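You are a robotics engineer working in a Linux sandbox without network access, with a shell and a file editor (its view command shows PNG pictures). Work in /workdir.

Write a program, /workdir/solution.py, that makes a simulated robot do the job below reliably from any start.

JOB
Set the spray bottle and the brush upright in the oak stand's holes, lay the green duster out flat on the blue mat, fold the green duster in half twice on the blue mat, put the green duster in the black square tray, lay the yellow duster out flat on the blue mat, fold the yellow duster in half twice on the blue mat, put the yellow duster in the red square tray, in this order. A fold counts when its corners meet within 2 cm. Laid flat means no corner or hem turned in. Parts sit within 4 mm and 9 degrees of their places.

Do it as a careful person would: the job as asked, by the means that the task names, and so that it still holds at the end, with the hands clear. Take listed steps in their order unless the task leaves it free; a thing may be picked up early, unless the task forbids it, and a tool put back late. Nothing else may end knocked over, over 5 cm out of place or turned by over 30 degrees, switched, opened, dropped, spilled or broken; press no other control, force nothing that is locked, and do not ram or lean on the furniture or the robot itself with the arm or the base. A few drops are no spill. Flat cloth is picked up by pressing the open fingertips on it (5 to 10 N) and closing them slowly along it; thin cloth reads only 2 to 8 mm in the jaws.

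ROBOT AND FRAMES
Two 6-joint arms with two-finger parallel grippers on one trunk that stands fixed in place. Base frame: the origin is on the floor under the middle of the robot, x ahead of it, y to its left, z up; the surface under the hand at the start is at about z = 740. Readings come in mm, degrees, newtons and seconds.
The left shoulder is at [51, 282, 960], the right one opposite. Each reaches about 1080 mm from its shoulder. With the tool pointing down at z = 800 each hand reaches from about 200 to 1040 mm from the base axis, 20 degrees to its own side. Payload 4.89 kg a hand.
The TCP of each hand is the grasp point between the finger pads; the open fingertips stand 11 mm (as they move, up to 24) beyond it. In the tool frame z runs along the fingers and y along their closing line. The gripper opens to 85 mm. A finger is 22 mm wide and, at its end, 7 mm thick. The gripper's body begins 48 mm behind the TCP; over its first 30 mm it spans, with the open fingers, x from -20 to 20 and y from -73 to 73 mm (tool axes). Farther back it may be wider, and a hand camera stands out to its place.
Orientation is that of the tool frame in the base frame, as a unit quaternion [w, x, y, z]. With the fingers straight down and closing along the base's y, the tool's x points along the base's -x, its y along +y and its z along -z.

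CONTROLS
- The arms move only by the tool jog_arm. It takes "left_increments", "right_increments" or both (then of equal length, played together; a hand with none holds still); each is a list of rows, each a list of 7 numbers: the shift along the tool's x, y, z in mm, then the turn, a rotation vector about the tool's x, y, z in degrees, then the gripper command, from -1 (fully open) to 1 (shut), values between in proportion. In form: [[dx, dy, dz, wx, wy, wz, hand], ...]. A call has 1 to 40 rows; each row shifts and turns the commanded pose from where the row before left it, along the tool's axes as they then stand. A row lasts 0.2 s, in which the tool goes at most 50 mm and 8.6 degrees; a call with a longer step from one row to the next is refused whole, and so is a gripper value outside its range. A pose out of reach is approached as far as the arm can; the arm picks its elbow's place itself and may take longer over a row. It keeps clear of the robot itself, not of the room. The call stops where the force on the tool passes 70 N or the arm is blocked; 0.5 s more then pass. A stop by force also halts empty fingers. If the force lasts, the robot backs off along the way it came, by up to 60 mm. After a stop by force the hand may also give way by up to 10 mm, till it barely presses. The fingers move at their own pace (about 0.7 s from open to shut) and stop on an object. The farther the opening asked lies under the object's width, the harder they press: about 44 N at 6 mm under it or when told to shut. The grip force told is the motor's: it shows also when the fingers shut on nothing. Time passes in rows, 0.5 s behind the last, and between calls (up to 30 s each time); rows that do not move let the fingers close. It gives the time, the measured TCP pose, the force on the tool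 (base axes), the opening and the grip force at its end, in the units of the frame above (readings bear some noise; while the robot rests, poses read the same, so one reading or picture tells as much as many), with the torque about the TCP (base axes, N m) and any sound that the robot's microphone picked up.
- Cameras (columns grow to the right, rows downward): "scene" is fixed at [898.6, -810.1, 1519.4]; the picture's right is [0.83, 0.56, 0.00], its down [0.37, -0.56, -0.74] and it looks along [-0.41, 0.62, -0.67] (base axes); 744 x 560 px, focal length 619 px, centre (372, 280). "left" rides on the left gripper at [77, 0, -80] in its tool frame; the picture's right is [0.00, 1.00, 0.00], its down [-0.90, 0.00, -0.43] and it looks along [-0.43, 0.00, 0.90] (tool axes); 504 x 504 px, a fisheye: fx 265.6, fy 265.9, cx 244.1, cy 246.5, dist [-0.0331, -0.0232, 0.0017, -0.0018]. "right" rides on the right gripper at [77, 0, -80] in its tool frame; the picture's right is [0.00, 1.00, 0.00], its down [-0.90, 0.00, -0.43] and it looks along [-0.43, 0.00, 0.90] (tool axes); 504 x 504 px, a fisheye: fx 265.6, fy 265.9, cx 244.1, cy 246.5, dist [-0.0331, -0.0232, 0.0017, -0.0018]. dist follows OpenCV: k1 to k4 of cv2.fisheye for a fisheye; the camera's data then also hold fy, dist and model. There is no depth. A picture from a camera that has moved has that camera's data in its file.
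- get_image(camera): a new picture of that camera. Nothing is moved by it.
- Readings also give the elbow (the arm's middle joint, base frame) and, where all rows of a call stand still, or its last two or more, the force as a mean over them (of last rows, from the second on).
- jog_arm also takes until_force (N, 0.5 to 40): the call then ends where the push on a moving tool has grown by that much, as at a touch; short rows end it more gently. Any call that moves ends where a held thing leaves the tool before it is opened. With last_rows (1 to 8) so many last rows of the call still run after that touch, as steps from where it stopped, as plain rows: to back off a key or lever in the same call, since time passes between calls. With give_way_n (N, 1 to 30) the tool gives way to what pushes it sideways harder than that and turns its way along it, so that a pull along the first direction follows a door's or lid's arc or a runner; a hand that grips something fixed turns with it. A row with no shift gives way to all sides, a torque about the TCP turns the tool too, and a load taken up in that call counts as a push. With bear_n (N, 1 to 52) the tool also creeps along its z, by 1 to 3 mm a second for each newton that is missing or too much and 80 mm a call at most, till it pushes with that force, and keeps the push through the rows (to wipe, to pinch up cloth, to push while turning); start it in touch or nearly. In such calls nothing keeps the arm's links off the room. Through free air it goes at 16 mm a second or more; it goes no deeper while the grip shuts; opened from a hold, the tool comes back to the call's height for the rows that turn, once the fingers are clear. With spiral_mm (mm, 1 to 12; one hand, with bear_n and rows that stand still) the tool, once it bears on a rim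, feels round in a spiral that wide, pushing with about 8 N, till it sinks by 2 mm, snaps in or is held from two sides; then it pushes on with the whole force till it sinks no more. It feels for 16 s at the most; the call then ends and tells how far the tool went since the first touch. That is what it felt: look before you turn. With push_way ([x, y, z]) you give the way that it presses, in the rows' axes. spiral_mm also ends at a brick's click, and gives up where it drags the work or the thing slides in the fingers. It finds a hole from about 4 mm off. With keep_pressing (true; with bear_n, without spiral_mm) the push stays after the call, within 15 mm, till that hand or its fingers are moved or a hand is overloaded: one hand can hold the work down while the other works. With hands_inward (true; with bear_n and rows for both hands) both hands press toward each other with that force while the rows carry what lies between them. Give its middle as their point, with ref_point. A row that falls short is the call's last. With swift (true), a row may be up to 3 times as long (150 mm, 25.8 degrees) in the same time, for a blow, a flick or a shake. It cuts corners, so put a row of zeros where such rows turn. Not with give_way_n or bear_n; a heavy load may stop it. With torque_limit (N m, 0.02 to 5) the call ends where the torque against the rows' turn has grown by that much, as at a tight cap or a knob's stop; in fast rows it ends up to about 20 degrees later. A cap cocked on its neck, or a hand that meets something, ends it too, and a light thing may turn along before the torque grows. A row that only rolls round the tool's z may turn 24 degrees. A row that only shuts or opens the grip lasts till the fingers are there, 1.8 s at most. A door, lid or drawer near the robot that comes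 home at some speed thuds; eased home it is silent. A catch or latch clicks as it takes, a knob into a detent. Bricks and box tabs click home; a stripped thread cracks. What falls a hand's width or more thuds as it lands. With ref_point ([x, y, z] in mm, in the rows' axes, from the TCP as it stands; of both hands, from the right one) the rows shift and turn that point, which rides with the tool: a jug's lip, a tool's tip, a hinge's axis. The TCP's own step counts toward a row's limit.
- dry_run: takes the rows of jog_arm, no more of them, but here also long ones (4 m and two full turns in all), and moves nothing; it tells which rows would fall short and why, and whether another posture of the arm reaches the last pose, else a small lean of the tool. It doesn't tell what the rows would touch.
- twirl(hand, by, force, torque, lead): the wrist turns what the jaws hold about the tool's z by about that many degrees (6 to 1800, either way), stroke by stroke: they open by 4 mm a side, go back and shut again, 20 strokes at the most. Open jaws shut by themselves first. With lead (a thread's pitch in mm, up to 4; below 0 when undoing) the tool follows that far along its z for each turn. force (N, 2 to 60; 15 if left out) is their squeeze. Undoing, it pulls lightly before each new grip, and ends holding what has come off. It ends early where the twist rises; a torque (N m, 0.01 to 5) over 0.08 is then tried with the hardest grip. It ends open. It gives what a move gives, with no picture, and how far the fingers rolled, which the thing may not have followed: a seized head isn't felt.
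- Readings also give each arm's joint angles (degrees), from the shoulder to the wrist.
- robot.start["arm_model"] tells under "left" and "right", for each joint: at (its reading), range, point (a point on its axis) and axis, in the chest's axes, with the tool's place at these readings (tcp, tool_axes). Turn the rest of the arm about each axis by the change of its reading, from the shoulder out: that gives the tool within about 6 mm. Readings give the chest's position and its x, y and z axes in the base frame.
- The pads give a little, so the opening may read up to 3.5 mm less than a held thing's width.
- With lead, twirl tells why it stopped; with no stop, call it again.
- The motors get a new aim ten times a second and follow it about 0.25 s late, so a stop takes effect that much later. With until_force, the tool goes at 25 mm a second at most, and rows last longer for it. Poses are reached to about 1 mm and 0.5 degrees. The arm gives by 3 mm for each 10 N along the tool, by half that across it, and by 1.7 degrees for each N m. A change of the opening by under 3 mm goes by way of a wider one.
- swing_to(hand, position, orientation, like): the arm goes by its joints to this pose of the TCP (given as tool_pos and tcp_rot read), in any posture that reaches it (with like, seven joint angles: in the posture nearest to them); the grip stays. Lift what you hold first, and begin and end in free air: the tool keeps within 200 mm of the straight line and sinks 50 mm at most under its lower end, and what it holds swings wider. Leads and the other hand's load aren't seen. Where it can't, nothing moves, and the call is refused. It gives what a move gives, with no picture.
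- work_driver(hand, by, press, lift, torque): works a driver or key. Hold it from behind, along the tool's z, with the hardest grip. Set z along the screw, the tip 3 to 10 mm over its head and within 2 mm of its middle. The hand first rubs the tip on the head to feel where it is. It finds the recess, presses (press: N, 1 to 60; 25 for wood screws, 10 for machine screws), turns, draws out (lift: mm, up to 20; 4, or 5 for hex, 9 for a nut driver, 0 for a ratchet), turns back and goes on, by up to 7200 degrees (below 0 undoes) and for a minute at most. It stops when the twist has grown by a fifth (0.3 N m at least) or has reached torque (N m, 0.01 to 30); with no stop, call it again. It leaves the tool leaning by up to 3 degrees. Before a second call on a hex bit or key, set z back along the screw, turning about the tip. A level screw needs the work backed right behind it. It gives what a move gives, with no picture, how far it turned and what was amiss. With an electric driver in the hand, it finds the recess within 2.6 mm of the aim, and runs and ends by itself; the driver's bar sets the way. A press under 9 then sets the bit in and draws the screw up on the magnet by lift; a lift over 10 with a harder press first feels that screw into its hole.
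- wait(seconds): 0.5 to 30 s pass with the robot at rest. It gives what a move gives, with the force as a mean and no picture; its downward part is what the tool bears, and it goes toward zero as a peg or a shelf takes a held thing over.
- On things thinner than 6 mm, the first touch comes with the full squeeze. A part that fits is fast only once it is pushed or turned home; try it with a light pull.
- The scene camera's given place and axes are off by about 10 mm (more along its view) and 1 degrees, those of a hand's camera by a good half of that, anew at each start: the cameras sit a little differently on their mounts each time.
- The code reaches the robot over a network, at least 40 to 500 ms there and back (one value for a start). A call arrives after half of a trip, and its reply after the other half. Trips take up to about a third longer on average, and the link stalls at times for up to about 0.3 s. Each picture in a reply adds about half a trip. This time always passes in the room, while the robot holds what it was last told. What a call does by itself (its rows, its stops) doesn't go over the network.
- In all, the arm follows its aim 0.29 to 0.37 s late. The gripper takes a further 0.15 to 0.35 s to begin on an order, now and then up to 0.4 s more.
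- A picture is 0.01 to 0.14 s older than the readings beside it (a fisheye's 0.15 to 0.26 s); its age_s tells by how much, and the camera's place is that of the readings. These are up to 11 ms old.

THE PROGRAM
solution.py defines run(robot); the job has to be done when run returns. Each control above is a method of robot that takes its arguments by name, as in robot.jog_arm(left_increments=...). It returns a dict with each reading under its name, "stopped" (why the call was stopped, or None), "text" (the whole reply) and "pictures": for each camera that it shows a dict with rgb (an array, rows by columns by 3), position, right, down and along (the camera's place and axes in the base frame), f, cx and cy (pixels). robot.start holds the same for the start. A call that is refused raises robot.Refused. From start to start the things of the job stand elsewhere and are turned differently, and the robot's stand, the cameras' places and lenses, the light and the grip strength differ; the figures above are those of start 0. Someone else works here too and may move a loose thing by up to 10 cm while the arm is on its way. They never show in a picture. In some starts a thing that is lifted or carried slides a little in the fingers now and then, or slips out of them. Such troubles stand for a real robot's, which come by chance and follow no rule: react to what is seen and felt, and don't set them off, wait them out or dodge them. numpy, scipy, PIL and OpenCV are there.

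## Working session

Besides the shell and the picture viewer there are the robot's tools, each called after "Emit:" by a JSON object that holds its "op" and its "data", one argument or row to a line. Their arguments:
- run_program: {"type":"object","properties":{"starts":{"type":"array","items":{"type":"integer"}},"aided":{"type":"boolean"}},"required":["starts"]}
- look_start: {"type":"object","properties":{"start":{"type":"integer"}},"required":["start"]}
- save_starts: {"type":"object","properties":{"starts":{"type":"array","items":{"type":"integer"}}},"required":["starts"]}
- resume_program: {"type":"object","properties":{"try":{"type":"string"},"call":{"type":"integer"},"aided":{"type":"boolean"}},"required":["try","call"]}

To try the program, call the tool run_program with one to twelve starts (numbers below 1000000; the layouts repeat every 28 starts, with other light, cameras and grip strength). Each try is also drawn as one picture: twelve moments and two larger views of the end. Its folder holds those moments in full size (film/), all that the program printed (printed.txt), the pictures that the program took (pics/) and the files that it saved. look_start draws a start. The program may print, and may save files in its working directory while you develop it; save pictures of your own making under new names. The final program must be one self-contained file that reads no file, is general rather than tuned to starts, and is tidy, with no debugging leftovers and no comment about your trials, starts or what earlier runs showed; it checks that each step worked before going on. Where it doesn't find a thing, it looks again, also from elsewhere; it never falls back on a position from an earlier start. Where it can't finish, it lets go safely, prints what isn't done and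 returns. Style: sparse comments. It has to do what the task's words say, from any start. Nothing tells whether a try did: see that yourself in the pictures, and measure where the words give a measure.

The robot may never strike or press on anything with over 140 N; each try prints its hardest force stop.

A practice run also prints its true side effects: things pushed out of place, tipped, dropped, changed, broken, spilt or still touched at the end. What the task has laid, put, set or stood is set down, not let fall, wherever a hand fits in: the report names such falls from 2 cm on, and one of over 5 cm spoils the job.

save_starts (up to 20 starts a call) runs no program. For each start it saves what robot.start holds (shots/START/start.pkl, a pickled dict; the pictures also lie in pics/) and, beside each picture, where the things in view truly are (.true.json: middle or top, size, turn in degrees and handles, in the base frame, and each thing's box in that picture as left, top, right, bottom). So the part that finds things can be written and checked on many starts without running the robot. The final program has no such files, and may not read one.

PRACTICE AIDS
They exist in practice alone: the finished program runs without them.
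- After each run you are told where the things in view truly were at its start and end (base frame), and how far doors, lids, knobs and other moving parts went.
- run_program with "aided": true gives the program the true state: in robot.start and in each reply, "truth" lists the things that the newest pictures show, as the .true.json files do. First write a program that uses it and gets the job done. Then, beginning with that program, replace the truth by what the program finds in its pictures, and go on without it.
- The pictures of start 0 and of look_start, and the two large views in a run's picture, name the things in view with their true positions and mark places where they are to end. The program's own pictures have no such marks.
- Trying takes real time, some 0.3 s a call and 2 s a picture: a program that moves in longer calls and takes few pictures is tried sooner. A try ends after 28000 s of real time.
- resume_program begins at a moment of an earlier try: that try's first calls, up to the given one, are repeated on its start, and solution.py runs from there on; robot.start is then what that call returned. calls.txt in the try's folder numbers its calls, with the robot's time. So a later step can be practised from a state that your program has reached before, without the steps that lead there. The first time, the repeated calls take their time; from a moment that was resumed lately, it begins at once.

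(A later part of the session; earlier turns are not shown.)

```bash
cd /workdir/dev && cat p1_base.py p2_vision.py
```

```text
"""Seats the spray bottle and the brush, then lays out, folds and stows both dusters."""
from functools import lru_cache
from itertools import product

import cv2
import numpy as np
from scipy.optimize import least_squares
from scipy.spatial.transform import Rotation

TABLE, MAT, HOLE_FLOOR, TRAY_RIM, STAND_TOP = 740.0, 742.0, 748.0, 760.0, 772.0
ITEMS = {  # crown, body and bore are radii; hole is the place along the stand; shade weighs the shank against the table
    "spray bottle": dict(colour="teal", shade=12.0, height=100.0, top=99.0, head=91.0, grip=66.0,
                         crown=9.0, body=16.0, bore=17.3, hole=24.0),
    "brush": dict(colour="brown", shade=-2.0, height=81.0, top=78.0, head=68.0, grip=57.0,
                  crown=14.0, body=14.5, bore=13.3, hole=-28.0),
}
TRAYS = {"green": "black", "yellow": "red"}
HANDS = ("left", "right")
SIDE = {"left": 1, "right": -1}
LENS = np.array([77.0, 0.0, -80.0])
PARK = {"left": np.array([430.0, 400.0, 1000.0]), "right": np.array([400.0, -520.0, 1000.0])}
BASE = {"left": np.array([60.0, 420.0, 960.0]), "right": np.array([60.0, -420.0, 960.0])}
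STRETCH, CRAMPED = 798.0, 165.0  # the wrist's greatest distance from the shoulder, its least from the arm's base
WALL = 600.0  # the side wall, from the mat's middle
UP = np.array([0.0, 0.0, 1.0])


class Unfinished(Exception):
    pass


# ---------------------------------------------------------------- geometry

def unit(v):
    v = np.asarray(v, float)
    return v / (np.linalg.norm(v) + 1e-12)


def dist(a, b):
    return float(np.linalg.norm(np.subtract(a, b)))


def heading(v):
    return float(np.degrees(np.arctan2(v[1], v[0])))


def toward(a):
    return np.array([np.cos(np.radians(a)), np.sin(np.radians(a))])


def perp(v):
    return np.array([-v[1], v[0]])


def wrap(a, period=360):
    return (a + period / 2) % period - period / 2


def at(xy, z):
    return np.array([xy[0], xy[1], z], float)


def turn(v):
    return Rotation.from_rotvec(np.asarray(v, float), degrees=True).as_matrix()


def rotvec(R):
    return Rotation.from_matrix(R).as_rotvec(degrees=True)


def down(yaw=0.0):
    return turn([0, 0, yaw]) @ np.diag([-1.0, 1.0, -1.0])


def lean(R, way, angle):
    """Tilts the fingers toward a level direction."""
    return turn(np.array([way[1], -way[0], 0.0]) * angle) @ R


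def tip(width):
    """How far the fingertips stand beyond the TCP."""
    return float(np.interp(width, [0, 20, 35, 50, 70, 85], [24, 23.7, 22.5, 20.3, 16, 11]))


def by_tips(t, R, width=0.0):
    """The TCP's place when the fingertips' lowest edge is at t."""
    return t - R[:, 2] * tip(width) + UP * 11 * abs(R[2, 0])


@lru_cache
def gripper_parts(width, margin=0):
    """Points over the pads, links, body, camera and rear box, in the tool's frame."""
    def block(x, y, z):
        axes = [np.linspace(min(a) - margin, max(a) + margin, 4) for a in (x, y, z)]
        return np.stack(np.meshgrid(*axes), -1).reshape(-1, 3)

    w, end = width / 2, tip(width)
    parts = [block((-11, 11), (s * w, s * (w + 12)), (end - 38, end)) for s in (1, -1)]
    parts += [block((-18, 18), (s * w, s * (w + 28)), (-48, end - 38)) for s in (1, -1)]
    return parts + [block((-20, 20), (-73, 73), (-78, -48)), block((55, 100), (-22, 22), (-110, -70)),
                    block((-75, 40), (-40, 40), (-130, -85))]


def posture(hand, p, R):
    """The arm's stretch (817 is straight) and the place of its first wrist joint."""
    s, base = SIDE[hand], BASE[hand]
    centre = p - 242 * R[:, 2]
    d = centre - base
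    a = np.arctan2(d[1], d[0]) + s * np.arcsin(min(1.0, 133.5 / np.hypot(d[0], d[1])))
    ahead, across = np.array([np.cos(a), np.sin(a), 0]), np.array([-np.sin(a), np.cos(a), 0])
    wrist = centre - 100 * unit(np.cross(R[:, 2], across)) + s * 127 * across
    return float(np.hypot((wrist - base) @ ahead, wrist[2] - base[2])), wrist


# ------------------------------------------------------------------ vision

COLOURS = {  # hue from, hue to, least saturation, least value
    "blue": (203, 232, 0.30, 0.25), "green": (105, 168, 0.22, 0.08), "yellow": (36.5, 62, 0.42, 0.12),
    "red": (345, 372, 0.42, 0.15), "oak": (18, 38, 0.27, 0.15), "teal": (172, 203, 0.27, 0.20),
}


class View:
    """One hand-camera picture with its pose, corrected for the camera's seat on its mount."""

    def __init__(self, pic, mount, tint=None):
        self.pic = pic
        self.place(mount)
        rgb = cv2.GaussianBlur(pic["rgb"].astype(np.float32), (0, 0), 0.7)
        rows, cols = np.indices(rgb.shape[:2])
        self.clear = (np.hypot(cols - pic["cx"], rows - pic["cy"]) < 250)
        if tint is None:
            low = rgb.min(2)
            tint = np.median(rgb[low >= np.percentile(low, 92)], 0)
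        self.tint = tint / tint.mean()
        rgb /= self.tint
        self.rgb = (rgb / np.percentile(rgb.min(2), 96)).astype(np.float32)

    def place(self, mount):
        axes = np.column_stack([self.pic[k] for k in ("right", "down", "along")])
        self.pos = np.asarray(self.pic["position"], float) + axes @ mount[:3]
        self.axes = axes @ turn(mount[3:])

    def hide(self, p, R, width):
        """Marks the gripper's own image as unseen."""
        hidden = np.zeros(self.clear.shape, np.uint8)
        for part in gripper_parts(width, 3)[:5]:
            hull = cv2.convexHull(np.int32(self.pixel(p + part @ R.T)))
            cv2.fillConvexPoly(hidden, hull, 1)
        self.clear &= hidden == 0

    def bend(self, a):
        k = self.pic["dist"]
        return a * (1 + a**2 * (k[0] + a**2 * (k[1] + a**2 * (k[2] + a**2 * k[3]))))

    def pixel(self, points):
        c = (np.asarray(points, float) - self.pos) @ self.axes
        r = np.hypot(c[..., 0], c[..., 1]) + 1e-9
        k = self.bend(np.minimum(np.arctan2(r, c[..., 2]), 1.4)) / r
        p = self.pic
        return np.stack([p["cx"] + p["f"] * k * c[..., 0], p["cy"] + p["fy"] * k * c[..., 1]], -1)

    def rays(self, uv):
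        """Directions in the camera's own axes."""
        p, uv = self.pic, np.asarray(uv, float)
        x, y = (uv[..., 0] - p["cx"]) / p["f"], (uv[..., 1] - p["cy"]) / p["fy"]
        r = np.hypot(x, y) + 1e-9
        angles = np.linspace(0, 1.4, 400)
        a = np.interp(r, self.bend(angles), angles)
        return np.stack([np.sin(a) * x / r, np.sin(a) * y / r, np.cos(a)], -1)

    def hit(self, rays, z):
        d = rays @ self.axes.T
        return self.pos[:2] + d[..., :2] * ((z - self.pos[2]) / np.minimum(d[..., 2], -1e-3))[..., None]

    def sample(self, points, image=None):
        uv = self.pixel(points).astype(np.float32)
        flat = uv.reshape(-1, uv.shape[-2], 2)
        out = cv2.remap(self.rgb if image is None else image, flat[..., 0], flat[..., 1], cv2.INTER_LINEAR)
        return out.reshape(uv.shape[:-1] + out.shape[2:])


def hsv(rgb):
    return np.moveaxis(cv2.cvtColor(np.ascontiguousarray(rgb, np.float32), cv2.COLOR_RGB2HSV), -1, 0)


def coloured(rgb, name):
    h, s, v = hsv(rgb)
    if name == "black":
        return (v > 0.02) & (v < 0.55) & ((s < 0.25) | (v < 0.2))
    if name == "brown":
        return (h > 5) & (h < 42) & (s > 0.13) & (s < 0.36) & (v > 0.15) & (v < 0.62)
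    if name == "dull":
        return (rgb[..., 0] > rgb[..., 2] - 0.01) & (s < 0.36) & (v > 0.15) & (v < 0.58)
    h0, h1, s0, v0 = COLOURS[name]
    return ((h - h0) % 360 < h1 - h0) & (s > s0) & (v > v0)


def disc(r):
    return cv2.getStructuringElement(cv2.MORPH_ELLIPSE, (2 * int(r) + 1,) * 2)


def tidy(mask, gaps=1, specks=1):
    m = cv2.morphologyEx(mask.astype(np.uint8), cv2.MORPH_CLOSE, disc(gaps))
    return cv2.morphologyEx(m, cv2.MORPH_OPEN, disc(specks))


def outlines(mask):
    """Outer contours as (column, row) arrays, the largest first."""
    found = cv2.findContours(mask.astype(np.uint8), cv2.RETR_EXTERNAL, cv2.CHAIN_APPROX_NONE)[0]
    return [c[:, 0] for c in sorted(found, key=cv2.contourArea, reverse=True)]


def mat_rim(view):
    """Rays to the mat's edge, where it borders on the bare table."""
    rgb = cv2.resize(view.rgb, None, fx=2, fy=2, interpolation=cv2.INTER_LINEAR)
    _, s, v = hsv(rgb)
    blue = tidy(coloured(rgb, "blue"), 2, 4) > 0
    if blue.sum() < 20000:
        return np.zeros((0, 3))
    edge = tidy((cv2.dilate(blue.astype(np.uint8), disc(4)) > 0) & (s > 0.55 * np.median(s[blue])), 1, 1)
    other = (v < 0.45) | ((s > 0.3) & ~coloured(rgb, "blue"))
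    other = cv2.dilate(tidy(other, 1, 2), disc(10))
    c = outlines(edge)[0][::4]
    c = c[(other[c[:, 1], c[:, 0]] == 0) & (c.min(1) > 8) & (c.max(1) < len(rgb) - 8)]
    uv = (c - 0.5) / 2
    return view.rays(uv[view.clear[uv[:, 1].astype(int), uv[:, 0].astype(int)]])


def calibrate(views):
    """Fits both cameras' mounts and the mat's rectangle to the mat's edges in all views."""
    rims = [(h, v, mat_rim(v)) for h in HANDS for v in views[h]]
    rims = [r for r in rims if len(r[2]) > 60]
    if any(sum(h == g for g, _, _ in rims) < 2 for h in HANDS):
        return None
    (x, y), size, yaw = cv2.minAreaRect(np.float32(np.vstack([v.hit(r, MAT) for _, v, r in rims])))
    if abs(wrap(yaw, 180)) > 45:
        size = size[::-1]

    def misfit(q):
        u = toward(q[14])
        out = [q[:12] / np.tile([6, 6, 6, 0.7, 0.7, 0.7], 2)]
        for h, v, rays in rims:
            v.place(q[:6] if h == "left" else q[6:12])
            p = v.hit(rays, MAT)
            d = p - q[12:14]
            off = np.maximum(abs(d @ u) - q[15], abs(d @ perp(u)) - q[16])
            height = v.pos[2] - MAT
            out.append(off * 150 * height / (height**2 + ((p - v.pos[:2])**2).sum(1)))
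        return np.concatenate(out)

    q = np.r_[np.zeros(12), x, y, wrap(yaw, 90), np.divide(size, 2) - 6]
    for scale in (3.0, 0.4):
        fit = least_squares(misfit, q, loss="soft_l1", f_scale=scale, max_nfev=25)
        q = fit.x
    misfit(q)
    if np.median(abs(fit.fun)) > 0.5:
        return None
    return {"left": q[:6], "right": q[6:12]}, q[12:14], q[15:17], np.median(abs(fit.fun))


class Chart:
    """A view redrawn as a plan of one level: columns run along x, rows along y."""

    def __init__(self, view, centre, reach, z, step=1.0):
        self.step, self.origin = step, np.asarray(centre[:2], float) - reach
        marks = np.arange(0, 2 * reach + step, step)
        self.xy = self.origin + np.stack(np.meshgrid(marks, marks), -1)
        points = np.dstack([self.xy, np.full(self.xy.shape[:2], z)])
        self.seen = view.sample(points, view.clear.astype(np.float32)) > 0.99
        self.rgb = view.sample(points) * self.seen[..., None]

    def place(self, cells):
        return self.origin + np.asarray(cells) * self.step

    def mask(self, name):
        return coloured(self.rgb, name)

    def shapes(self, mask):
        return [self.place(c) for c in outlines(mask)]


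def table_front(view, mat_edge):
    """Where the bright table ends in front of the mat, or nan."""
    chart = Chart(view, mat_edge, 120, TABLE)
    shade = np.where(chart.seen, chart.rgb.min(2), np.nan)[40:-40, :116]
    rises = np.nan_to_num(shade[:, 3:] - shade[:, :-3]).mean(0)
    return chart.origin[0] + np.argmax(rises) + 1.5 if rises.max() > 0.08 else np.nan


def box_distance(p, a, b):
    return np.maximum(abs(p[..., 0]) - a, abs(p[..., 1]) - b)


def stand_distance(p):
    d = box_distance(p, 55, 30)
    for item in ITEMS.values():
        d = np.maximum(d, item["bore"] - np.hypot(p[..., 0] - item["hole"], p[..., 1]))
    return d


def local(points, centre, yaw):
    u = toward(yaw)
    return (points - centre) @ np.column_stack([u, perp(u)])


def match(chart, mask, shape, reach, yaws):
    """Centre, yaw and score of a flat shape, given by its signed distance, in a mask."""
    k = int(round(2.5 / chart.step))
    small = cv2.blur(np.float32(mask) - 0.5 * chart.seen, (k, k))[::k, ::k] * 2
    n = int(reach / (k * chart.step))
    marks = np.arange(-n, n + 1) * k * chart.step
    grid = np.stack(np.meshgrid(marks, marks), -1)
    small = np.pad(small, n).astype(np.float32)
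    best = (-1e9,)
    for yaw in yaws:
        d = shape(local(grid, 0, yaw))
        pattern = np.float32(np.clip(-d / 2, -1, 1) * (d < 12))
        _, score, _, cell = cv2.minMaxLoc(cv2.matchTemplate(small, pattern, cv2.TM_CCORR) / abs(pattern).sum())
        best = max(best, (score, yaw, cell))
    score, yaw, cell = best
    q = np.r_[chart.place(np.multiply(cell, k)), yaw, 0]
    if score > 0.3:
        cells = np.vstack(cv2.findContours(np.uint8(mask), cv2.RETR_LIST, cv2.CHAIN_APPROX_NONE)[0])[:, 0]
        inside = cv2.erode(np.uint8(chart.seen), disc(2), borderValue=0)[cells[:, 1], cells[:, 0]] > 0
        edge = chart.place(cells[inside])
        for near in (5.0, 2.5):
            edge = edge[abs(shape(local(edge, q[:2], q[2]))) < near]
            if len(edge) < 40:
                return q[:2], q[2], 0.0
            q = least_squares(lambda q: shape(local(edge, q[:2], q[2])) - q[3], q, loss="cauchy", f_scale=near / 5).x
    return q[:2], q[2], score


def find_stand(view, near, reach, about=None, least=0.45):
    """With its holes hidden the stand looks the same from both ends, so a known yaw narrows the search."""
    chart = Chart(view, near, reach, STAND_TOP, 0.5 if reach < 200 else 1.25)
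    oak = tidy(chart.mask("oak"), 1, 2) > 0
    if oak.sum() * chart.step**2 < 1200:
        return None
    warmth = chart.rgb[..., 0] - chart.rgb[..., 2]
    face = tidy(oak & (warmth > 0.68 * np.percentile(warmth[oak], 70)), 1, 1)
    yaws = np.arange(0, 360, 5.0) if about is None else about + np.arange(-60, 61, 5.0)
    centre, yaw, score = match(chart, face, stand_distance, 76, yaws)
    find_stand.score = score  #D
    return (centre, yaw) if score > least else None


def find_tray(view, colour, near, reach, front, behind=None):
    chart = Chart(view, near, reach, TRAY_RIM, 1.25)
    chart.rgb[chart.xy[..., 0] < front] = 1
    if behind:
        chart.seen &= cv2.dilate(tidy(chart.mask(behind), 2, 2), disc(3)) == 0
    mask = (tidy(chart.mask(colour), 3, 3) > 0) & chart.seen
    centre, yaw, score = match(chart, mask, lambda p: box_distance(p, 85, 85), 135, np.arange(0, 90, 5.0))
    return (centre, wrap(yaw, 90)) if score > (0.4 if behind else 0.78) else None


def find_tops(view, item, near, reach, z):
    """Misfits and places of an upright item's round top, supposed at height z."""
    r = item["crown"]
    chart = Chart(view, near, reach, z, 0.4 if reach < 100 else 1.0)
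    mask = tidy(chart.mask(item["colour"]), 1, 0.55 * r / chart.step)
    if item["colour"] == "brown":
        mask |= cv2.dilate(mask, disc(3 / chart.step)) & chart.mask("dull")
    found = []
    for rim in chart.shapes(mask):
        size = cv2.contourArea(np.float32(rim)) / (np.pi * r * r)
        if not 0.55 < size < 3.2:
            continue
        away = rim.mean(0) - view.pos[:2]
        slant = np.linalg.norm(away) / (view.pos[2] - z)
        away = unit(away)
        c = rim.mean(0) + away * (((rim - rim.mean(0)) @ away).max() - r)
        arc = rim[(rim - c) @ away > (-0.1 * r if slant > 0.1 else -3 * r)]
        fit = least_squares(lambda q: np.r_[np.linalg.norm(arc - q[:2], axis=1) - q[2], 3 * (q[2] - r)],
                            np.r_[c, r], loss="soft_l1", f_scale=0.5)
        flaw = np.mean(abs(fit.fun)) + abs(fit.x[2] - r) / 2
        if flaw < 1.6:
            found.append((flaw, fit.x[:2]))
    return found


def find_lying(view, item, near, reach):
    """Middles and foot headings of a toppled item: a coloured head with a shank that stands out on both sides."""
    r, z = item["body"], TABLE + item["body"]
    chart, found = Chart(view, near, reach, z), []
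    strip = np.stack(np.meshgrid(np.linspace(28, item["head"] - 6, 12), [-r - 5, 7 - r, 0, r - 7, r + 5], 0), -1)[:, :, 0]
    strips = np.array([strip @ turn([0, 0, -yaw]) for yaw in range(0, 360, 2)])

    def shade(rgb):
        return (item["shade"] * np.log(rgb + 0.05)).min(-1)

    for rim in chart.shapes(tidy(chart.mask(item["colour"]), 1, 0.55 * item["crown"])):
        shades = shade(view.sample(at(rim.mean(0), z) + strips))
        shank, table = shades[:, 1:4].min(1), shade(np.percentile(chart.rgb[chart.seen], 60, axis=0))
        contrast = np.clip([shank - shades[:, 0], shank - shades[:, 4], shades[:, 2] - table], -1, 1).mean((0, 2))
        best = np.argmax(sum(np.roll(contrast, k) for k in range(-4, 5)))
        find_lying.log.append((rim.mean(0).round().tolist(), round(float(contrast[best]), 2)))  #D
        if contrast[best] > 0.65 and np.ptp(rim, axis=0).max() < 40:
            found.append((rim.mean(0) + toward(2 * best) * (item["head"] - 42), 2.0 * best))
    return found
find_lying.log = []  #D


class Sheet:
    """A duster's outline; its corners run near right, far right, far left, near left."""

    def __init__(self, rim, whole):
        self.rim, self.whole = rim, whole
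        m = cv2.moments(np.float32(rim))
        self.area, self.centre = m["m00"], np.array([m["m10"], m["m01"]]) / m["m00"]
        middle, size, yaw = cv2.minAreaRect(np.float32(rim))
        self.middle = np.array(middle)
        self.size = np.array(size if abs(wrap(yaw, 180)) <= 45 else size[::-1])
        self.yaw = wrap(yaw, 90)
        flat = local(rim, self.middle, self.yaw)
        diagonals = np.array([[-1, -1], [1, -1], [1, 1], [-1, 1]])
        scores = flat @ diagonals.T
        self.corners = np.array([rim[s > s.max() - 0.8].mean(0) for s in scores.T])
        self.near = [rim[s > s.max() - 1.5].mean(0) for s in (flat @ [-2.5, -1], flat @ [-2.5, 1])]
        self.sides = np.linalg.norm(np.roll(self.corners, -1, 0) - self.corners, axis=1)
        a, b, c, d = self.corners
        self.shear = (b + c - a - d) @ unit(d - a + c - b) / 2
        quad = np.float32(self.corners)
        self.dent = max(cv2.pointPolygonTest(quad, tuple(map(float, p)), True) for p in rim[::4])
        self.blunt = max(np.ptp(flat[s > s.max() - 11] @ unit(perp(d))) for s, d in zip(scores.T, diagonals))

    def hem(self, near, inward):
        """Where a finger coming that way meets the outline near a point."""
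        d = self.rim - near
        met = (d @ inward)[(abs(d @ perp(inward)) < 10) & (abs(d @ inward) < 45)]
        return near + inward * (np.median(met) if len(met) else 0), inward

    def inward(self, p):
        return unit(self.rim[np.linalg.norm(self.rim - p, axis=1) < 40].mean(0) - p)

    def polygon(self):
        """The corners of the outline's hull, anticlockwise."""
        return cv2.approxPolyDP(cv2.convexHull(np.float32(self.rim)), 7, True)[:, 0].astype(float)

    def has_left(self, view, colour, p, z):
        """Tells whether a close view shows the outline round a point somewhere else."""
        chart = Chart(view, p, 50, z)
        known = cv2.fillPoly(np.zeros(chart.seen.shape, np.uint8), [np.int32(self.rim - chart.origin)], 1)
        return cv2.erode(np.uint8((known != tidy(chart.mask(colour), 2, 2)) & chart.seen), disc(8)).sum() > 60


def find_sheet(view, colour, near, reach, z):
    chart = Chart(view, near, reach, z)
    mask = tidy(chart.mask(colour), 2, 2)
    found = outlines(mask)
    if not found or cv2.contourArea(found[0]) < 4000:
        return None
    seen = cv2.erode(np.uint8(chart.seen), disc(2), borderValue=0)
    return Sheet(chart.place(found[0]), bool(seen[found[0][:, 1], found[0][:, 0]].all()))
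```

```bash
cd /workdir/dev && cat p3_motion.py p4_items.py
```

```text
# ------------------------------------------------------------------ motion

class Blocked(Exception):
    pass


def way(p=None, R=None, width=None, rows=1):
    """A waypoint; None keeps what the hand has."""
    return p, R, width, rows


def within(hand, p, R, limit=STRETCH):
    """The nearest place toward the shoulder that the arm reaches."""
    p = np.array(p, float)
    while posture(hand, p, R)[0] > limit:
        p -= 2 * unit(p - 242 * R[:, 2] - BASE[hand]) * [1, 1, 0.3]
    return p


class Arms:
    """Keeps each hand's commanded pose and turns waypoints into rows."""

    def __init__(self, robot):
        self.robot, self.state = robot, dict(robot.start)
        self.aim = {h: (*self.pose(h), 85.0) for h in HANDS}
        self.mount = {h: np.zeros(6) for h in HANDS}
        self.tint = {h: None for h in HANDS}

    def pose(self, hand):
        w, x, y, z = self.state[hand + "_tcp_rot"]
        return np.array(self.state[hand + "_tool_pos"], float), Rotation.from_quat([x, y, z, w]).as_matrix()

    def width(self, hand):
        return self.state[hand + "_grip_width"]

    def move(self, plans, step=48.0, **options):
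        """Plays equally long lists of waypoints together; tells whether the call was stopped."""
        rows, places = {h: [] for h in plans}, {h: [] for h in plans}
        for ways in zip(*plans.values()):
            legs, n = {}, 1
            for h, (p, R, w, least) in zip(plans, ways):
                p0, R0, w0 = self.aim[h]
                R, w = R0 if R is None else R, w0 if w is None else w
                p = p0 if p is None else within(h, p, R, STRETCH + 12)
                self.aim[h] = p, R, w
                legs[h] = (p0, p - p0, R0, rotvec(R0.T @ R), w0, w)
                n = max(n, least, int(np.ceil(max(dist(p, p0) / step, np.linalg.norm(legs[h][3]) / 8.4))))
            for h, (p0, shift, R0, spin, w0, w) in legs.items():
                for i in range(n):
                    grip = np.clip(1 - 2 * (w0 + (w - w0) * (i + 1) / n) / 85, -1, 1)
                    rows[h].append(np.r_[shift @ R0 @ turn(spin * i / n) / n, spin / n, grip].tolist())
                    places[h].append(p0 + shift * (i + 1) / n)
        stopped = None
        for first in range(0, len(rows[h]), 40):
            reply = self.robot.jog_arm(**{h + "_increments": r[first:first + 40] for h, r in rows.items()}, **options)
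            self.state.update(reply)
            short = [h for h in plans if not options and dist(self.pose(h)[0], places[h][:first + 40][-1]) > 30]
            stopped = reply["stopped"] or (f"the {short[0]} hand fell short" if short else None)
            if stopped:
                break
        for h in plans:
            (p, R), (p0, R0, w) = self.pose(h), self.aim[h]
            strayed = np.linalg.norm(rotvec(R.T @ R0)) > (2 if options else 0.7)
            self.aim[h] = (p if stopped or options else p + np.clip(p0 - p, -2, 2), R if strayed else R0, w)
        if stopped and not options:
            raise Blocked(stopped)
        return stopped

    def go(self, hand, p=None, R=None, width=None, rows=1, **options):
        return self.move({hand: [way(p, R, width, rows)]}, **options)

    def settle(self, goals):
        """Trims the hands' level positions to a fraction of a millimetre."""
        for _ in range(4):
            misses = {h: at(p[:2] - self.pose(h)[0][:2], 0) for h, p in goals.items()}
            plans = {h: [way(self.aim[h][0] + m), way()] for h, m in misses.items() if np.linalg.norm(m) > 0.45}
            if not plans:
                break
            self.move(plans)

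    def look(self, hand):
        reply = self.robot.get_image(camera=hand)
        self.state.update(reply)
        view = View(reply["pictures"][hand], self.mount[hand], self.tint[hand])
        view.hide(*self.pose(hand), min(self.width(hand), 85))
        return view

    def look_from(self, hand, lens, yaw=0.0, pitch=0.0, width=None):
        """Takes a picture with the lens at that place, or as near to it as the arm reaches."""
        R = lean(down(yaw), toward(yaw), pitch)
        self.move({hand: [way(within(hand, lens - R @ LENS, R), R, width), way(rows=2)]})
        return self.look(hand)

    def rise(self, hands, z):
        low = [h for h in hands if self.aim[h][0][2] < z - 5]
        if low:
            self.move({h: [way(at(self.aim[h][0], z))] for h in low})

    def park(self, *hands):
        away = [h for h in hands if dist(self.aim[h][0], PARK[h]) > 20]
        self.rise(away, 890)
        if away:
            self.move({h: [way(PARK[h], down(), 85)] for h in away})


# ------------------------------------------------------------ the work place

class Bench:
    """Where the mat, the trays and the stand are; the cameras' mounts are found together with the mat."""

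    def __init__(self, arms):
        self.arms, self.stand, self.trays = arms, None, {}
        arms.park("right")
        for lens in ([600, 80, 1120], [720, -60, 1120], [720, 220, 1120], [500, 80, 1200]):
            first = arms.look_from("left", lens)
            rim = mat_rim(first)
            if len(rim) > 100:
                break
        else:
            raise Unfinished("the blue mat was not found")
        middle = np.array(cv2.minAreaRect(np.float32(first.hit(rim, MAT)))[0])
        views = {"left": [first], "right": []}
        for shift in (0, 30):
            for h in HANDS:
                s = SIDE[h]
                arms.park(*set(HANDS) - {h})
                for dx, dy, z, yaw, pitch in ((-120, 60, 1080, 0, 0), (-60, 60, 960, -90, 0), (-60, -30, 1020, 70, -15)):
                    views[h].append(arms.look_from(h, at(middle + [dx, (dy + shift) * s], z + shift), yaw * s, pitch))
            fit = calibrate(views)
            if fit:
                break
        else:
            raise Unfinished("the cameras could not be calibrated on the mat")
        arms.mount, self.mat, self.half = fit[:3]
        arms.tint = {h: np.median([v.tint for v in views[h]], 0) for h in HANDS}
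        fronts = [table_front(v, self.mat - [self.half[0], 0]) for h in HANDS for v in views[h]]
        log('FRONT', np.array(fronts), self.mat - self.half)  #D
        if np.isnan(fronts).all():
            raise Unfinished("the table's front edge was not found")
        self.front = float(np.nanmedian(fronts))

    def survey(self):
        """Views of the table to the right of the mat, from ever other places."""
        self.arms.park("left")
        self.arms.rise(["right"], 900)
        for dx, dy, z in ((-130, -430, 1130), (0, -480, 1100), (-150, -300, 1100), (-200, -560, 1080), (40, -280, 1060)):
            view = self.arms.look_from("right", at(self.mat + [dx, dy], z))
            for colour in TRAYS.values():
                self.trays[colour] = self.trays.get(colour) or find_tray(view, colour, self.mat + [0, -380], 400, self.front)
            yield view

    def off_trays(self, p):
        """The distance from each known tray's rim, negative inside."""
        return {colour: box_distance(local(p[:2], *tray), 85, 85) for colour, tray in self.trays.items() if tray}


# ------------------------------------------------------- bottle and brush

def hole_place(stand, item):
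    return stand[0] + toward(stand[1]) * item["hole"]


def room(p, R, width, posts, held=0.0):
    """The gripper's least distance from upright things, each given as place and top."""
    points = p + np.vstack(gripper_parts(width)) @ R.T
    gaps = [60.0]
    for xy, top in posts:
        gaps.append(np.maximum(np.linalg.norm(points[:, :2] - xy, axis=1) - 16, points[:, 2] - top).min())
        if held:
            gaps.append(max(dist(p[:2], xy) - 32, p[2] - held - top))
    return min(gaps)


def best_grasp(xy, z, hover, width, pitch, posts):
    """Worth and orientation of the best grasp with that pitch."""
    outward = heading(xy - BASE["right"][:2])
    best = (-1e9, down())
    for yaw in outward + np.arange(-100, 101, 10):
        R = lean(down(yaw), toward(yaw), pitch)
        over = max(posture("right", at(xy, h), R)[0] for h in (z, hover)) - STRETCH
        worth = min(room(at(xy, z), R, width, posts), 18) - abs(yaw - outward) / 25 - 2 * max(over, 0)
        best = max(best, (worth, R), key=lambda b: b[0])
    return best


class Hold:
    """Watches a gripped item: how far it has slid down, by its stripes between the fingers."""

    def __init__(self, arms, item):
        self.arms, self.item = arms, item
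        self.width, self.slide = arms.width("right"), 0.0
        self.first = self.stripes(arms.look("right"), np.zeros(1))[0]

    def stripes(self, view, slides):
        p = self.arms.pose("right")[0]
        front = unit(view.pos[:2] - p[:2])
        heights = np.arange(self.item["height"] - 55, self.item["height"], 0.5) - self.item["grip"]
        lines = [p + at(front * 12 + perp(front) * s, 0) + (heights - slides[:, None])[..., None] * UP for s in (-2, 0, 2)]
        shades = np.log(view.sample(np.array(lines)).mean(0) + 0.05).reshape(len(slides), -1)
        shades -= shades.mean(1, keepdims=True)
        return shades / (np.linalg.norm(shades, axis=1, keepdims=True) + 1e-9)

    def check(self):
        view, slides = self.arms.look("right"), np.arange(0.0, 55.0)
        likeness = self.stripes(view, slides) @ self.first
        if likeness.max() > 0.6:
            self.slide = slides[np.argmax(likeness)]
        log('HOLD', self.slide, round(float(likeness.max()), 2), self.arms.width("right"))  #D
        return view

    def lost(self):
        return self.arms.width("right") < 8

    def firm(self):
        return self.slide < 12 and abs(self.arms.width("right") - self.width) < 3

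    def foot(self):
        return self.arms.pose("right")[0][2] - self.item["grip"] - self.slide


def leg(a, b, step):
    """Poses from one pose to another, at most a step apart."""
    (p, R), (q, Q) = a, b
    n = max(1, int(np.ceil(dist(p, q) / step)))
    return [(p + (q - p) * t, R @ turn(rotvec(R.T @ Q) * t)) for t in np.arange(1, n + 1) / n]


class Seating:
    """Sets the bottle and the brush into the stand with the right hand."""

    def __init__(self, arms, bench):
        self.arms, self.bench = arms, bench
        self.stand, self.spots, self.done = None, {}, []

    def spot(self, view, name, near, reach):
        """Where an upright item's foot is, on the table or on top of the stand."""
        item, found = ITEMS[name], []
        for flaw, c in find_tops(view, item, near, reach, TABLE + item["top"]):
            behind = view.pos[:2] + (c - view.pos[:2]) * (view.pos[2] - STAND_TOP) / (view.pos[2] - TABLE - item["top"])
            is_hole = name == "brush" and min(dist(behind, hole_place(self.stand, i)) for i in ITEMS.values()) < 14
            if self.off_stand(c) > 0 and not is_hole:
                found.append((flaw, at(c, TABLE)))
        for flaw, c in find_tops(view, item, near, reach, STAND_TOP + item["top"]):
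            if self.off_stand(c) < 3:
                found.append((flaw + 0.3, at(c, STAND_TOP)))
        return min(found, key=lambda f: f[0])[1] if found else None

    def off_stand(self, p):
        return box_distance(local(p[..., :2], *self.stand), 55, 30)

    def on_bare_table(self, p):
        return min([self.off_stand(p), *self.bench.off_trays(p).values()]) > 20

    def see_stand(self, shift, yaw):
        view = self.arms.look_from("right", at(self.stand[0] + shift, 990))
        self.stand = find_stand(view, self.stand[0], 170, yaw) or self.stand
        log('STAND', self.stand, find_stand.score)  #D
        return view

    def find(self):
        middle, names = self.bench.mat + [0, -400], [n for n in ITEMS if n not in self.done]
        yaw = self.stand[1] if self.stand else None
        self.stand, self.spots, self.bench.trays = None, {}, {}
        for view in self.bench.survey():
            self.stand = self.stand or find_stand(view, middle, 380, yaw)
            for n in names:
                if self.stand and self.spots.get(n) is None:
                    self.spots[n] = self.spot(view, n, middle, 380)
            if self.stand and all(self.spots[n] is not None for n in names):
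                break
        if not self.stand:
            raise Unfinished("the oak stand was not found")
        self.see_stand([-25, 0], yaw)

    def posts(self, name):
        spots = {**self.spots, **{n: hole_place(self.stand, ITEMS[n]) for n in self.done}}
        return [(p[:2], HOLE_FLOOR + ITEMS[n]["height"]) for n, p in spots.items() if n != name and p is not None]

    def plan(self, name):
        item, posts, foot, best = ITEMS[name], self.posts(name), self.spots[name], (-1e9,)
        hole, z = hole_place(self.stand, item), HOLE_FLOOR + item["grip"]
        for pitch in (0, 6, 12, 18, 24):
            pick = best_grasp(foot[:2], foot[2] + item["grip"], foot[2] + item["height"] + 36, 2 * item["body"] + 22, pitch, posts)
            put = best_grasp(hole, z, z + 40, 2 * item["body"] + 14, pitch, posts)
            best = max(best, (min(pick[0], put[0]) - pitch / 3, pick[1], pitch), key=lambda b: b[0])
        return best[1:]

    def grip(self, item):
        self.arms.move({"right": [way(width=2 * item["body"] - 2, rows=4), way(width=0), way(rows=1)]})
        return self.arms.width("right") > item["body"]

    def let_go(self, item):
        self.arms.move({"right": [way(width=2 * item["body"] + 14, rows=3), way(rows=2)]})
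        self.arms.rise(["right"], 905)
        self.arms.go("right", width=85)

    def pick(self, name):
        """Grasps the item; gives the pitch of the grasp."""
        arms, item = self.arms, ITEMS[name]
        view = arms.look_from("right", at(self.spots[name][:2] - [20, 0], 985))
        for close in (False, True, True, True):
            seen = self.spot(view, name, self.spots[name], 130)
            log('SPOT', seen)  #D
            if seen is None:
                return None
            moved, self.spots[name] = dist(seen, self.spots[name]), seen
            if close and moved < 4:
                break
            (R, pitch), hover = self.plan(name), seen + UP * (item["height"] + 36)
            arms.move({"right": [way(at(seen, max(hover[2], 880)), R, 2 * item["body"] + 22), way(hover), way(rows=2)]})
            view = arms.look("right")
        else:
            return None
        goal = at(hover, seen[2] + item["grip"])
        if arms.go("right", goal, step=15, until_force=5):
            return None
        arms.settle({"right": (goal + seen) / 2})
        return pitch if self.grip(item) else None

    def route(self, name, pitch):
        """Poses a short way apart: low over the table, so that nothing can fall far, then up beside the stand."""
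        item, posts = ITEMS[name], self.posts(name)
        (p0, R0, _), hole = self.arms.aim["right"], hole_place(self.stand, item)
        low, hover, high = (z + item["grip"] for z in (TRAY_RIM + 5, STAND_TOP + 12, TABLE + 115))
        R = best_grasp(hole, HOLE_FLOOR + item["grip"], hover, 2 * item["body"] + 14, pitch, posts)[1]
        corner = np.min([p0[:2], hole, self.bench.mat - [190, 560]], 0)

        def cost(marks):
            total = 0
            for a, b in zip(marks, marks[1:]):
                poses = leg(a, b, 18)
                for p, Q in poses:
                    foot = p[2] - item["grip"]
                    gap = min(room(p, Q, 32, posts, item["grip"]), max(self.off_stand(p) - 16, foot - STAND_TOP))
                    risk = 3 * max(12 - gap, 0) + 2 * max(posture("right", p, Q)[0] - STRETCH, 0) + max(0, *(corner - p[:2])) / 4
                    risk += (foot - TRAY_RIM) / 10 + 4 * (not self.on_bare_table(p))
                    total += (1 + risk) * dist(a[0], b[0]) / len(poses)
            return total

        ring = [hole + toward(a) * r for a in np.arange(0, 360, 30) + self.stand[1] for r in (60, 75, 95, 115)]
        ends = [[(at(s, low), R), (at(s, hover), R), (at(hole, hover), R)] for s in ring if 28 < self.off_stand(s) < 48]
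        ends = sorted(ends, key=lambda e: cost(e) + dist(e[0][0], p0))[:4]
        vias = [xy + toward(a) * r for xy, _ in posts + [self.stand] for r in (65, 100) for a in range(0, 360, 30)]
        routes = [[(at(p0, z), R0), (at(hole, z), R), (at(hole, hover), R)] for z in (high, hover + 4)]
        for end in ends:
            routes.append([(at(p0, low), R0)] + end)
            routes += [[(at(p0, low), R0), (at(v, low), R0 @ turn(rotvec(R0.T @ R) / 2))] + end for v in vias]
        marks = min(([(p0, R0)] + r for r in routes), key=cost)
        return [pose for a, b in zip(marks, marks[1:]) for pose in leg(a, b, 60 if b[0][2] == low else 35)]

    def set_down(self, hold):
        self.arms.go("right", self.arms.aim["right"][0] - UP * (hold.foot() - TABLE + 8), step=5, until_force=4)

    def carry(self, hold, poses):
        """Goes pose by pose, as much higher as the item has slid; tells whether it is still held.

        The item is set down if it is poorly held or the poses do not lead to its hole."""
        for p, R in poses:
            try:
                self.arms.move({"right": [way(p + UP * hold.slide, R, rows=3), way(rows=1)]}, step=25)
            except Blocked as e:
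                log('BLOCKED', e)  #D
                self.arms.go("right", rows=3)
            slide, view = hold.slide, hold.check()
            if hold.lost():
                return False
            seen = find_stand(view, self.stand[0], 170, self.stand[1], 0.6)
            if seen and dist(seen[0], self.stand[0]) > 12:
                log('STAND MOVED', seen)  #D
                self.stand = seen
            astray = dist(hole_place(self.stand, hold.item), poses[-1][0][:2]) > 5
            if (astray or not hold.firm()) and self.on_bare_table(self.arms.pose("right")[0]):
                self.set_down(hold)
                return False
            if hold.slide > slide + 3:
                self.arms.go("right", self.arms.aim["right"][0] + UP * (hold.slide - slide), rows=3)
                hold.check()
        return True

    def insert(self, name, pitch):
        """Tells whether the item was felt to go into its hole."""
        arms, item = self.arms, ITEMS[name]
        hold, poses = Hold(arms, item), self.route(name, pitch)
        if trouble(self, hold, poses): return False  #D
        p, R = poses[-1]
        for ahead in (poses, poses[-1:], poses[-1:]):
            if not self.carry(hold, ahead):
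                return False
            if dist(hole_place(self.stand, item), p[:2]) > 5:
                break
            arms.settle({"right": hole_place(self.stand, item)})
            arms.go("right", arms.aim["right"][0] - UP * (hold.foot() - HOLE_FLOOR + 12), step=5, until_force=5)
            hold.check()
            if hold.foot() > HOLE_FLOOR + 8 and not hold.lost():
                arms.go("right", rows=4, bear_n=10, spiral_mm=6, push_way=(-UP @ R).tolist())
                hold.check()
            if hold.lost() or hold.foot() < STAND_TOP - 10:
                return not hold.lost()
        if self.carry(hold, poses[::-1]):
            self.set_down(hold)
        return False

    def sightings(self, item):
        """From either side of the stand: whether the top is where a seated item's would be."""
        side = toward(180 + wrap(self.stand[1] - 90, 180))
        for shift in (side * 70, -side * 55):
            view = self.see_stand(toward(self.stand[1]) * item["hole"] + shift, self.stand[1])
            hole = hole_place(self.stand, item)
            log('SIGHT', [(round(f, 1), round(dist(c, hole), 1)) for f, c in find_tops(view, item, hole, 50, HOLE_FLOOR + item["top"])])  #D
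            yield any(dist(c, hole) < 5.5 for _, c in find_tops(view, item, hole, 50, HOLE_FLOOR + item["top"]))

    def toppled(self, item):
        """The middle of a lying item and the heading of its foot, where two close views agree on them."""
        for view in self.bench.survey():
            for middle, _ in find_lying(view, item, self.bench.mat + [0, -400], 380):
                a, b = (find_lying(self.arms.look_from("right", at(middle + shift, 990)), item, middle, 130)[:1]
                        for shift in ([-70, 0], [0, 0]))
                log('LYING', middle, a, b)  #D
                if a and b and dist(a[0][0], b[0][0]) < 14 and abs(wrap(a[0][1] - b[0][1])) < 15:
                    return b[0]
        return None

    def pick_lying(self, name, middle, yaw):
        arms, item, options = self.arms, ITEMS[name], []
        opening = 2 * item["body"] + 12
        for pitch, roll in product((0, 10, 20, 30), (0, -16, 16)):
            R = lean(lean(down(yaw), toward(yaw), pitch), toward(yaw + 90), roll)
            parts = np.vstack(gripper_parts(opening)) @ R.T
            p = at(middle, TABLE + item["body"]) + R[:, 2] * (parts[:, 2].min() + item["body"] - 1.5) / -R[2, 2]
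            gap = min(room(p, R, opening, self.posts(name)), np.maximum(self.off_stand(p + parts), (p + parts)[:, 2] - STAND_TOP).min())
            options.append((min(gap, 4) - (pitch + abs(roll)) / 8 - max(posture("right", p + UP * 60, R)[0], STRETCH), p, R))
        _, p, R = max(options, key=lambda o: o[0])
        log('LYPICK', _ + STRETCH, p, rotvec(R @ down(yaw).T))  #D
        arms.move({"right": [way(at(p, 905), R, opening), way(p - R[:, 2] * 70), way(rows=2)]})
        if arms.go("right", p, step=15, until_force=5):
            arms.go("right", arms.aim["right"][0] + UP * 3)
        return self.grip(item)

    def stand_up(self, name, middle, yaw):
        """Lays a toppled item on the empty mat, grips it there at a slant and turns it upright."""
        arms, item, place = self.arms, ITEMS[name], self.bench.mat - [90, 90]
        facing = heading(place - BASE["right"][:2]) - 90
        lying, upright = (35, -55) if abs(wrap(yaw)) < 90 else (-50, 40)

        def held(z, slant, rows=1):
            R = lean(down(facing), toward(facing), slant)
            return way(by_tips(at(place, MAT + z), R, 30), R, rows=rows)

        if self.pick_lying(name, middle, yaw if lying > 0 else yaw + 180):
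            arms.rise(["right"], 890)
            arms.move({"right": [held(125, 0), held(45, 0), way(rows=2)]}, step=30)
            arms.move({"right": [held(0, 0)]}, step=5, until_force=4)
            arms.go("right", width=2 * item["body"] + 8, rows=4)
            arms.move({"right": [held(7, 0), held(7, lying), held(3, lying), way(rows=2)]})
            if self.grip(item):
                arms.move({"right": [held(25, lying, 3), held(60, upright), way(rows=3)]})
                arms.move({"right": [held(15, upright)]}, step=5, until_force=4)
        self.let_go(item)

    def seat(self, name):
        item = ITEMS[name]
        for _ in range(8):
            self.find()
            try:
                pitch = None if self.spots[name] is None else self.pick(name)
                felt = pitch is not None and self.insert(name, pitch)
                self.let_go(item)
                if (any if felt else all)(self.sightings(item)):
                    self.done.append(name)
                    self.bench.stand = self.stand
                    return
                lying = pitch is None and self.toppled(item)
                if lying:
                    self.stand_up(name, *lying)
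            except Blocked as e:
                log('BLOCKED', e)  #D
                withdraw(self.arms)
        raise Unfinished(f"the {name} is not in its hole")
```

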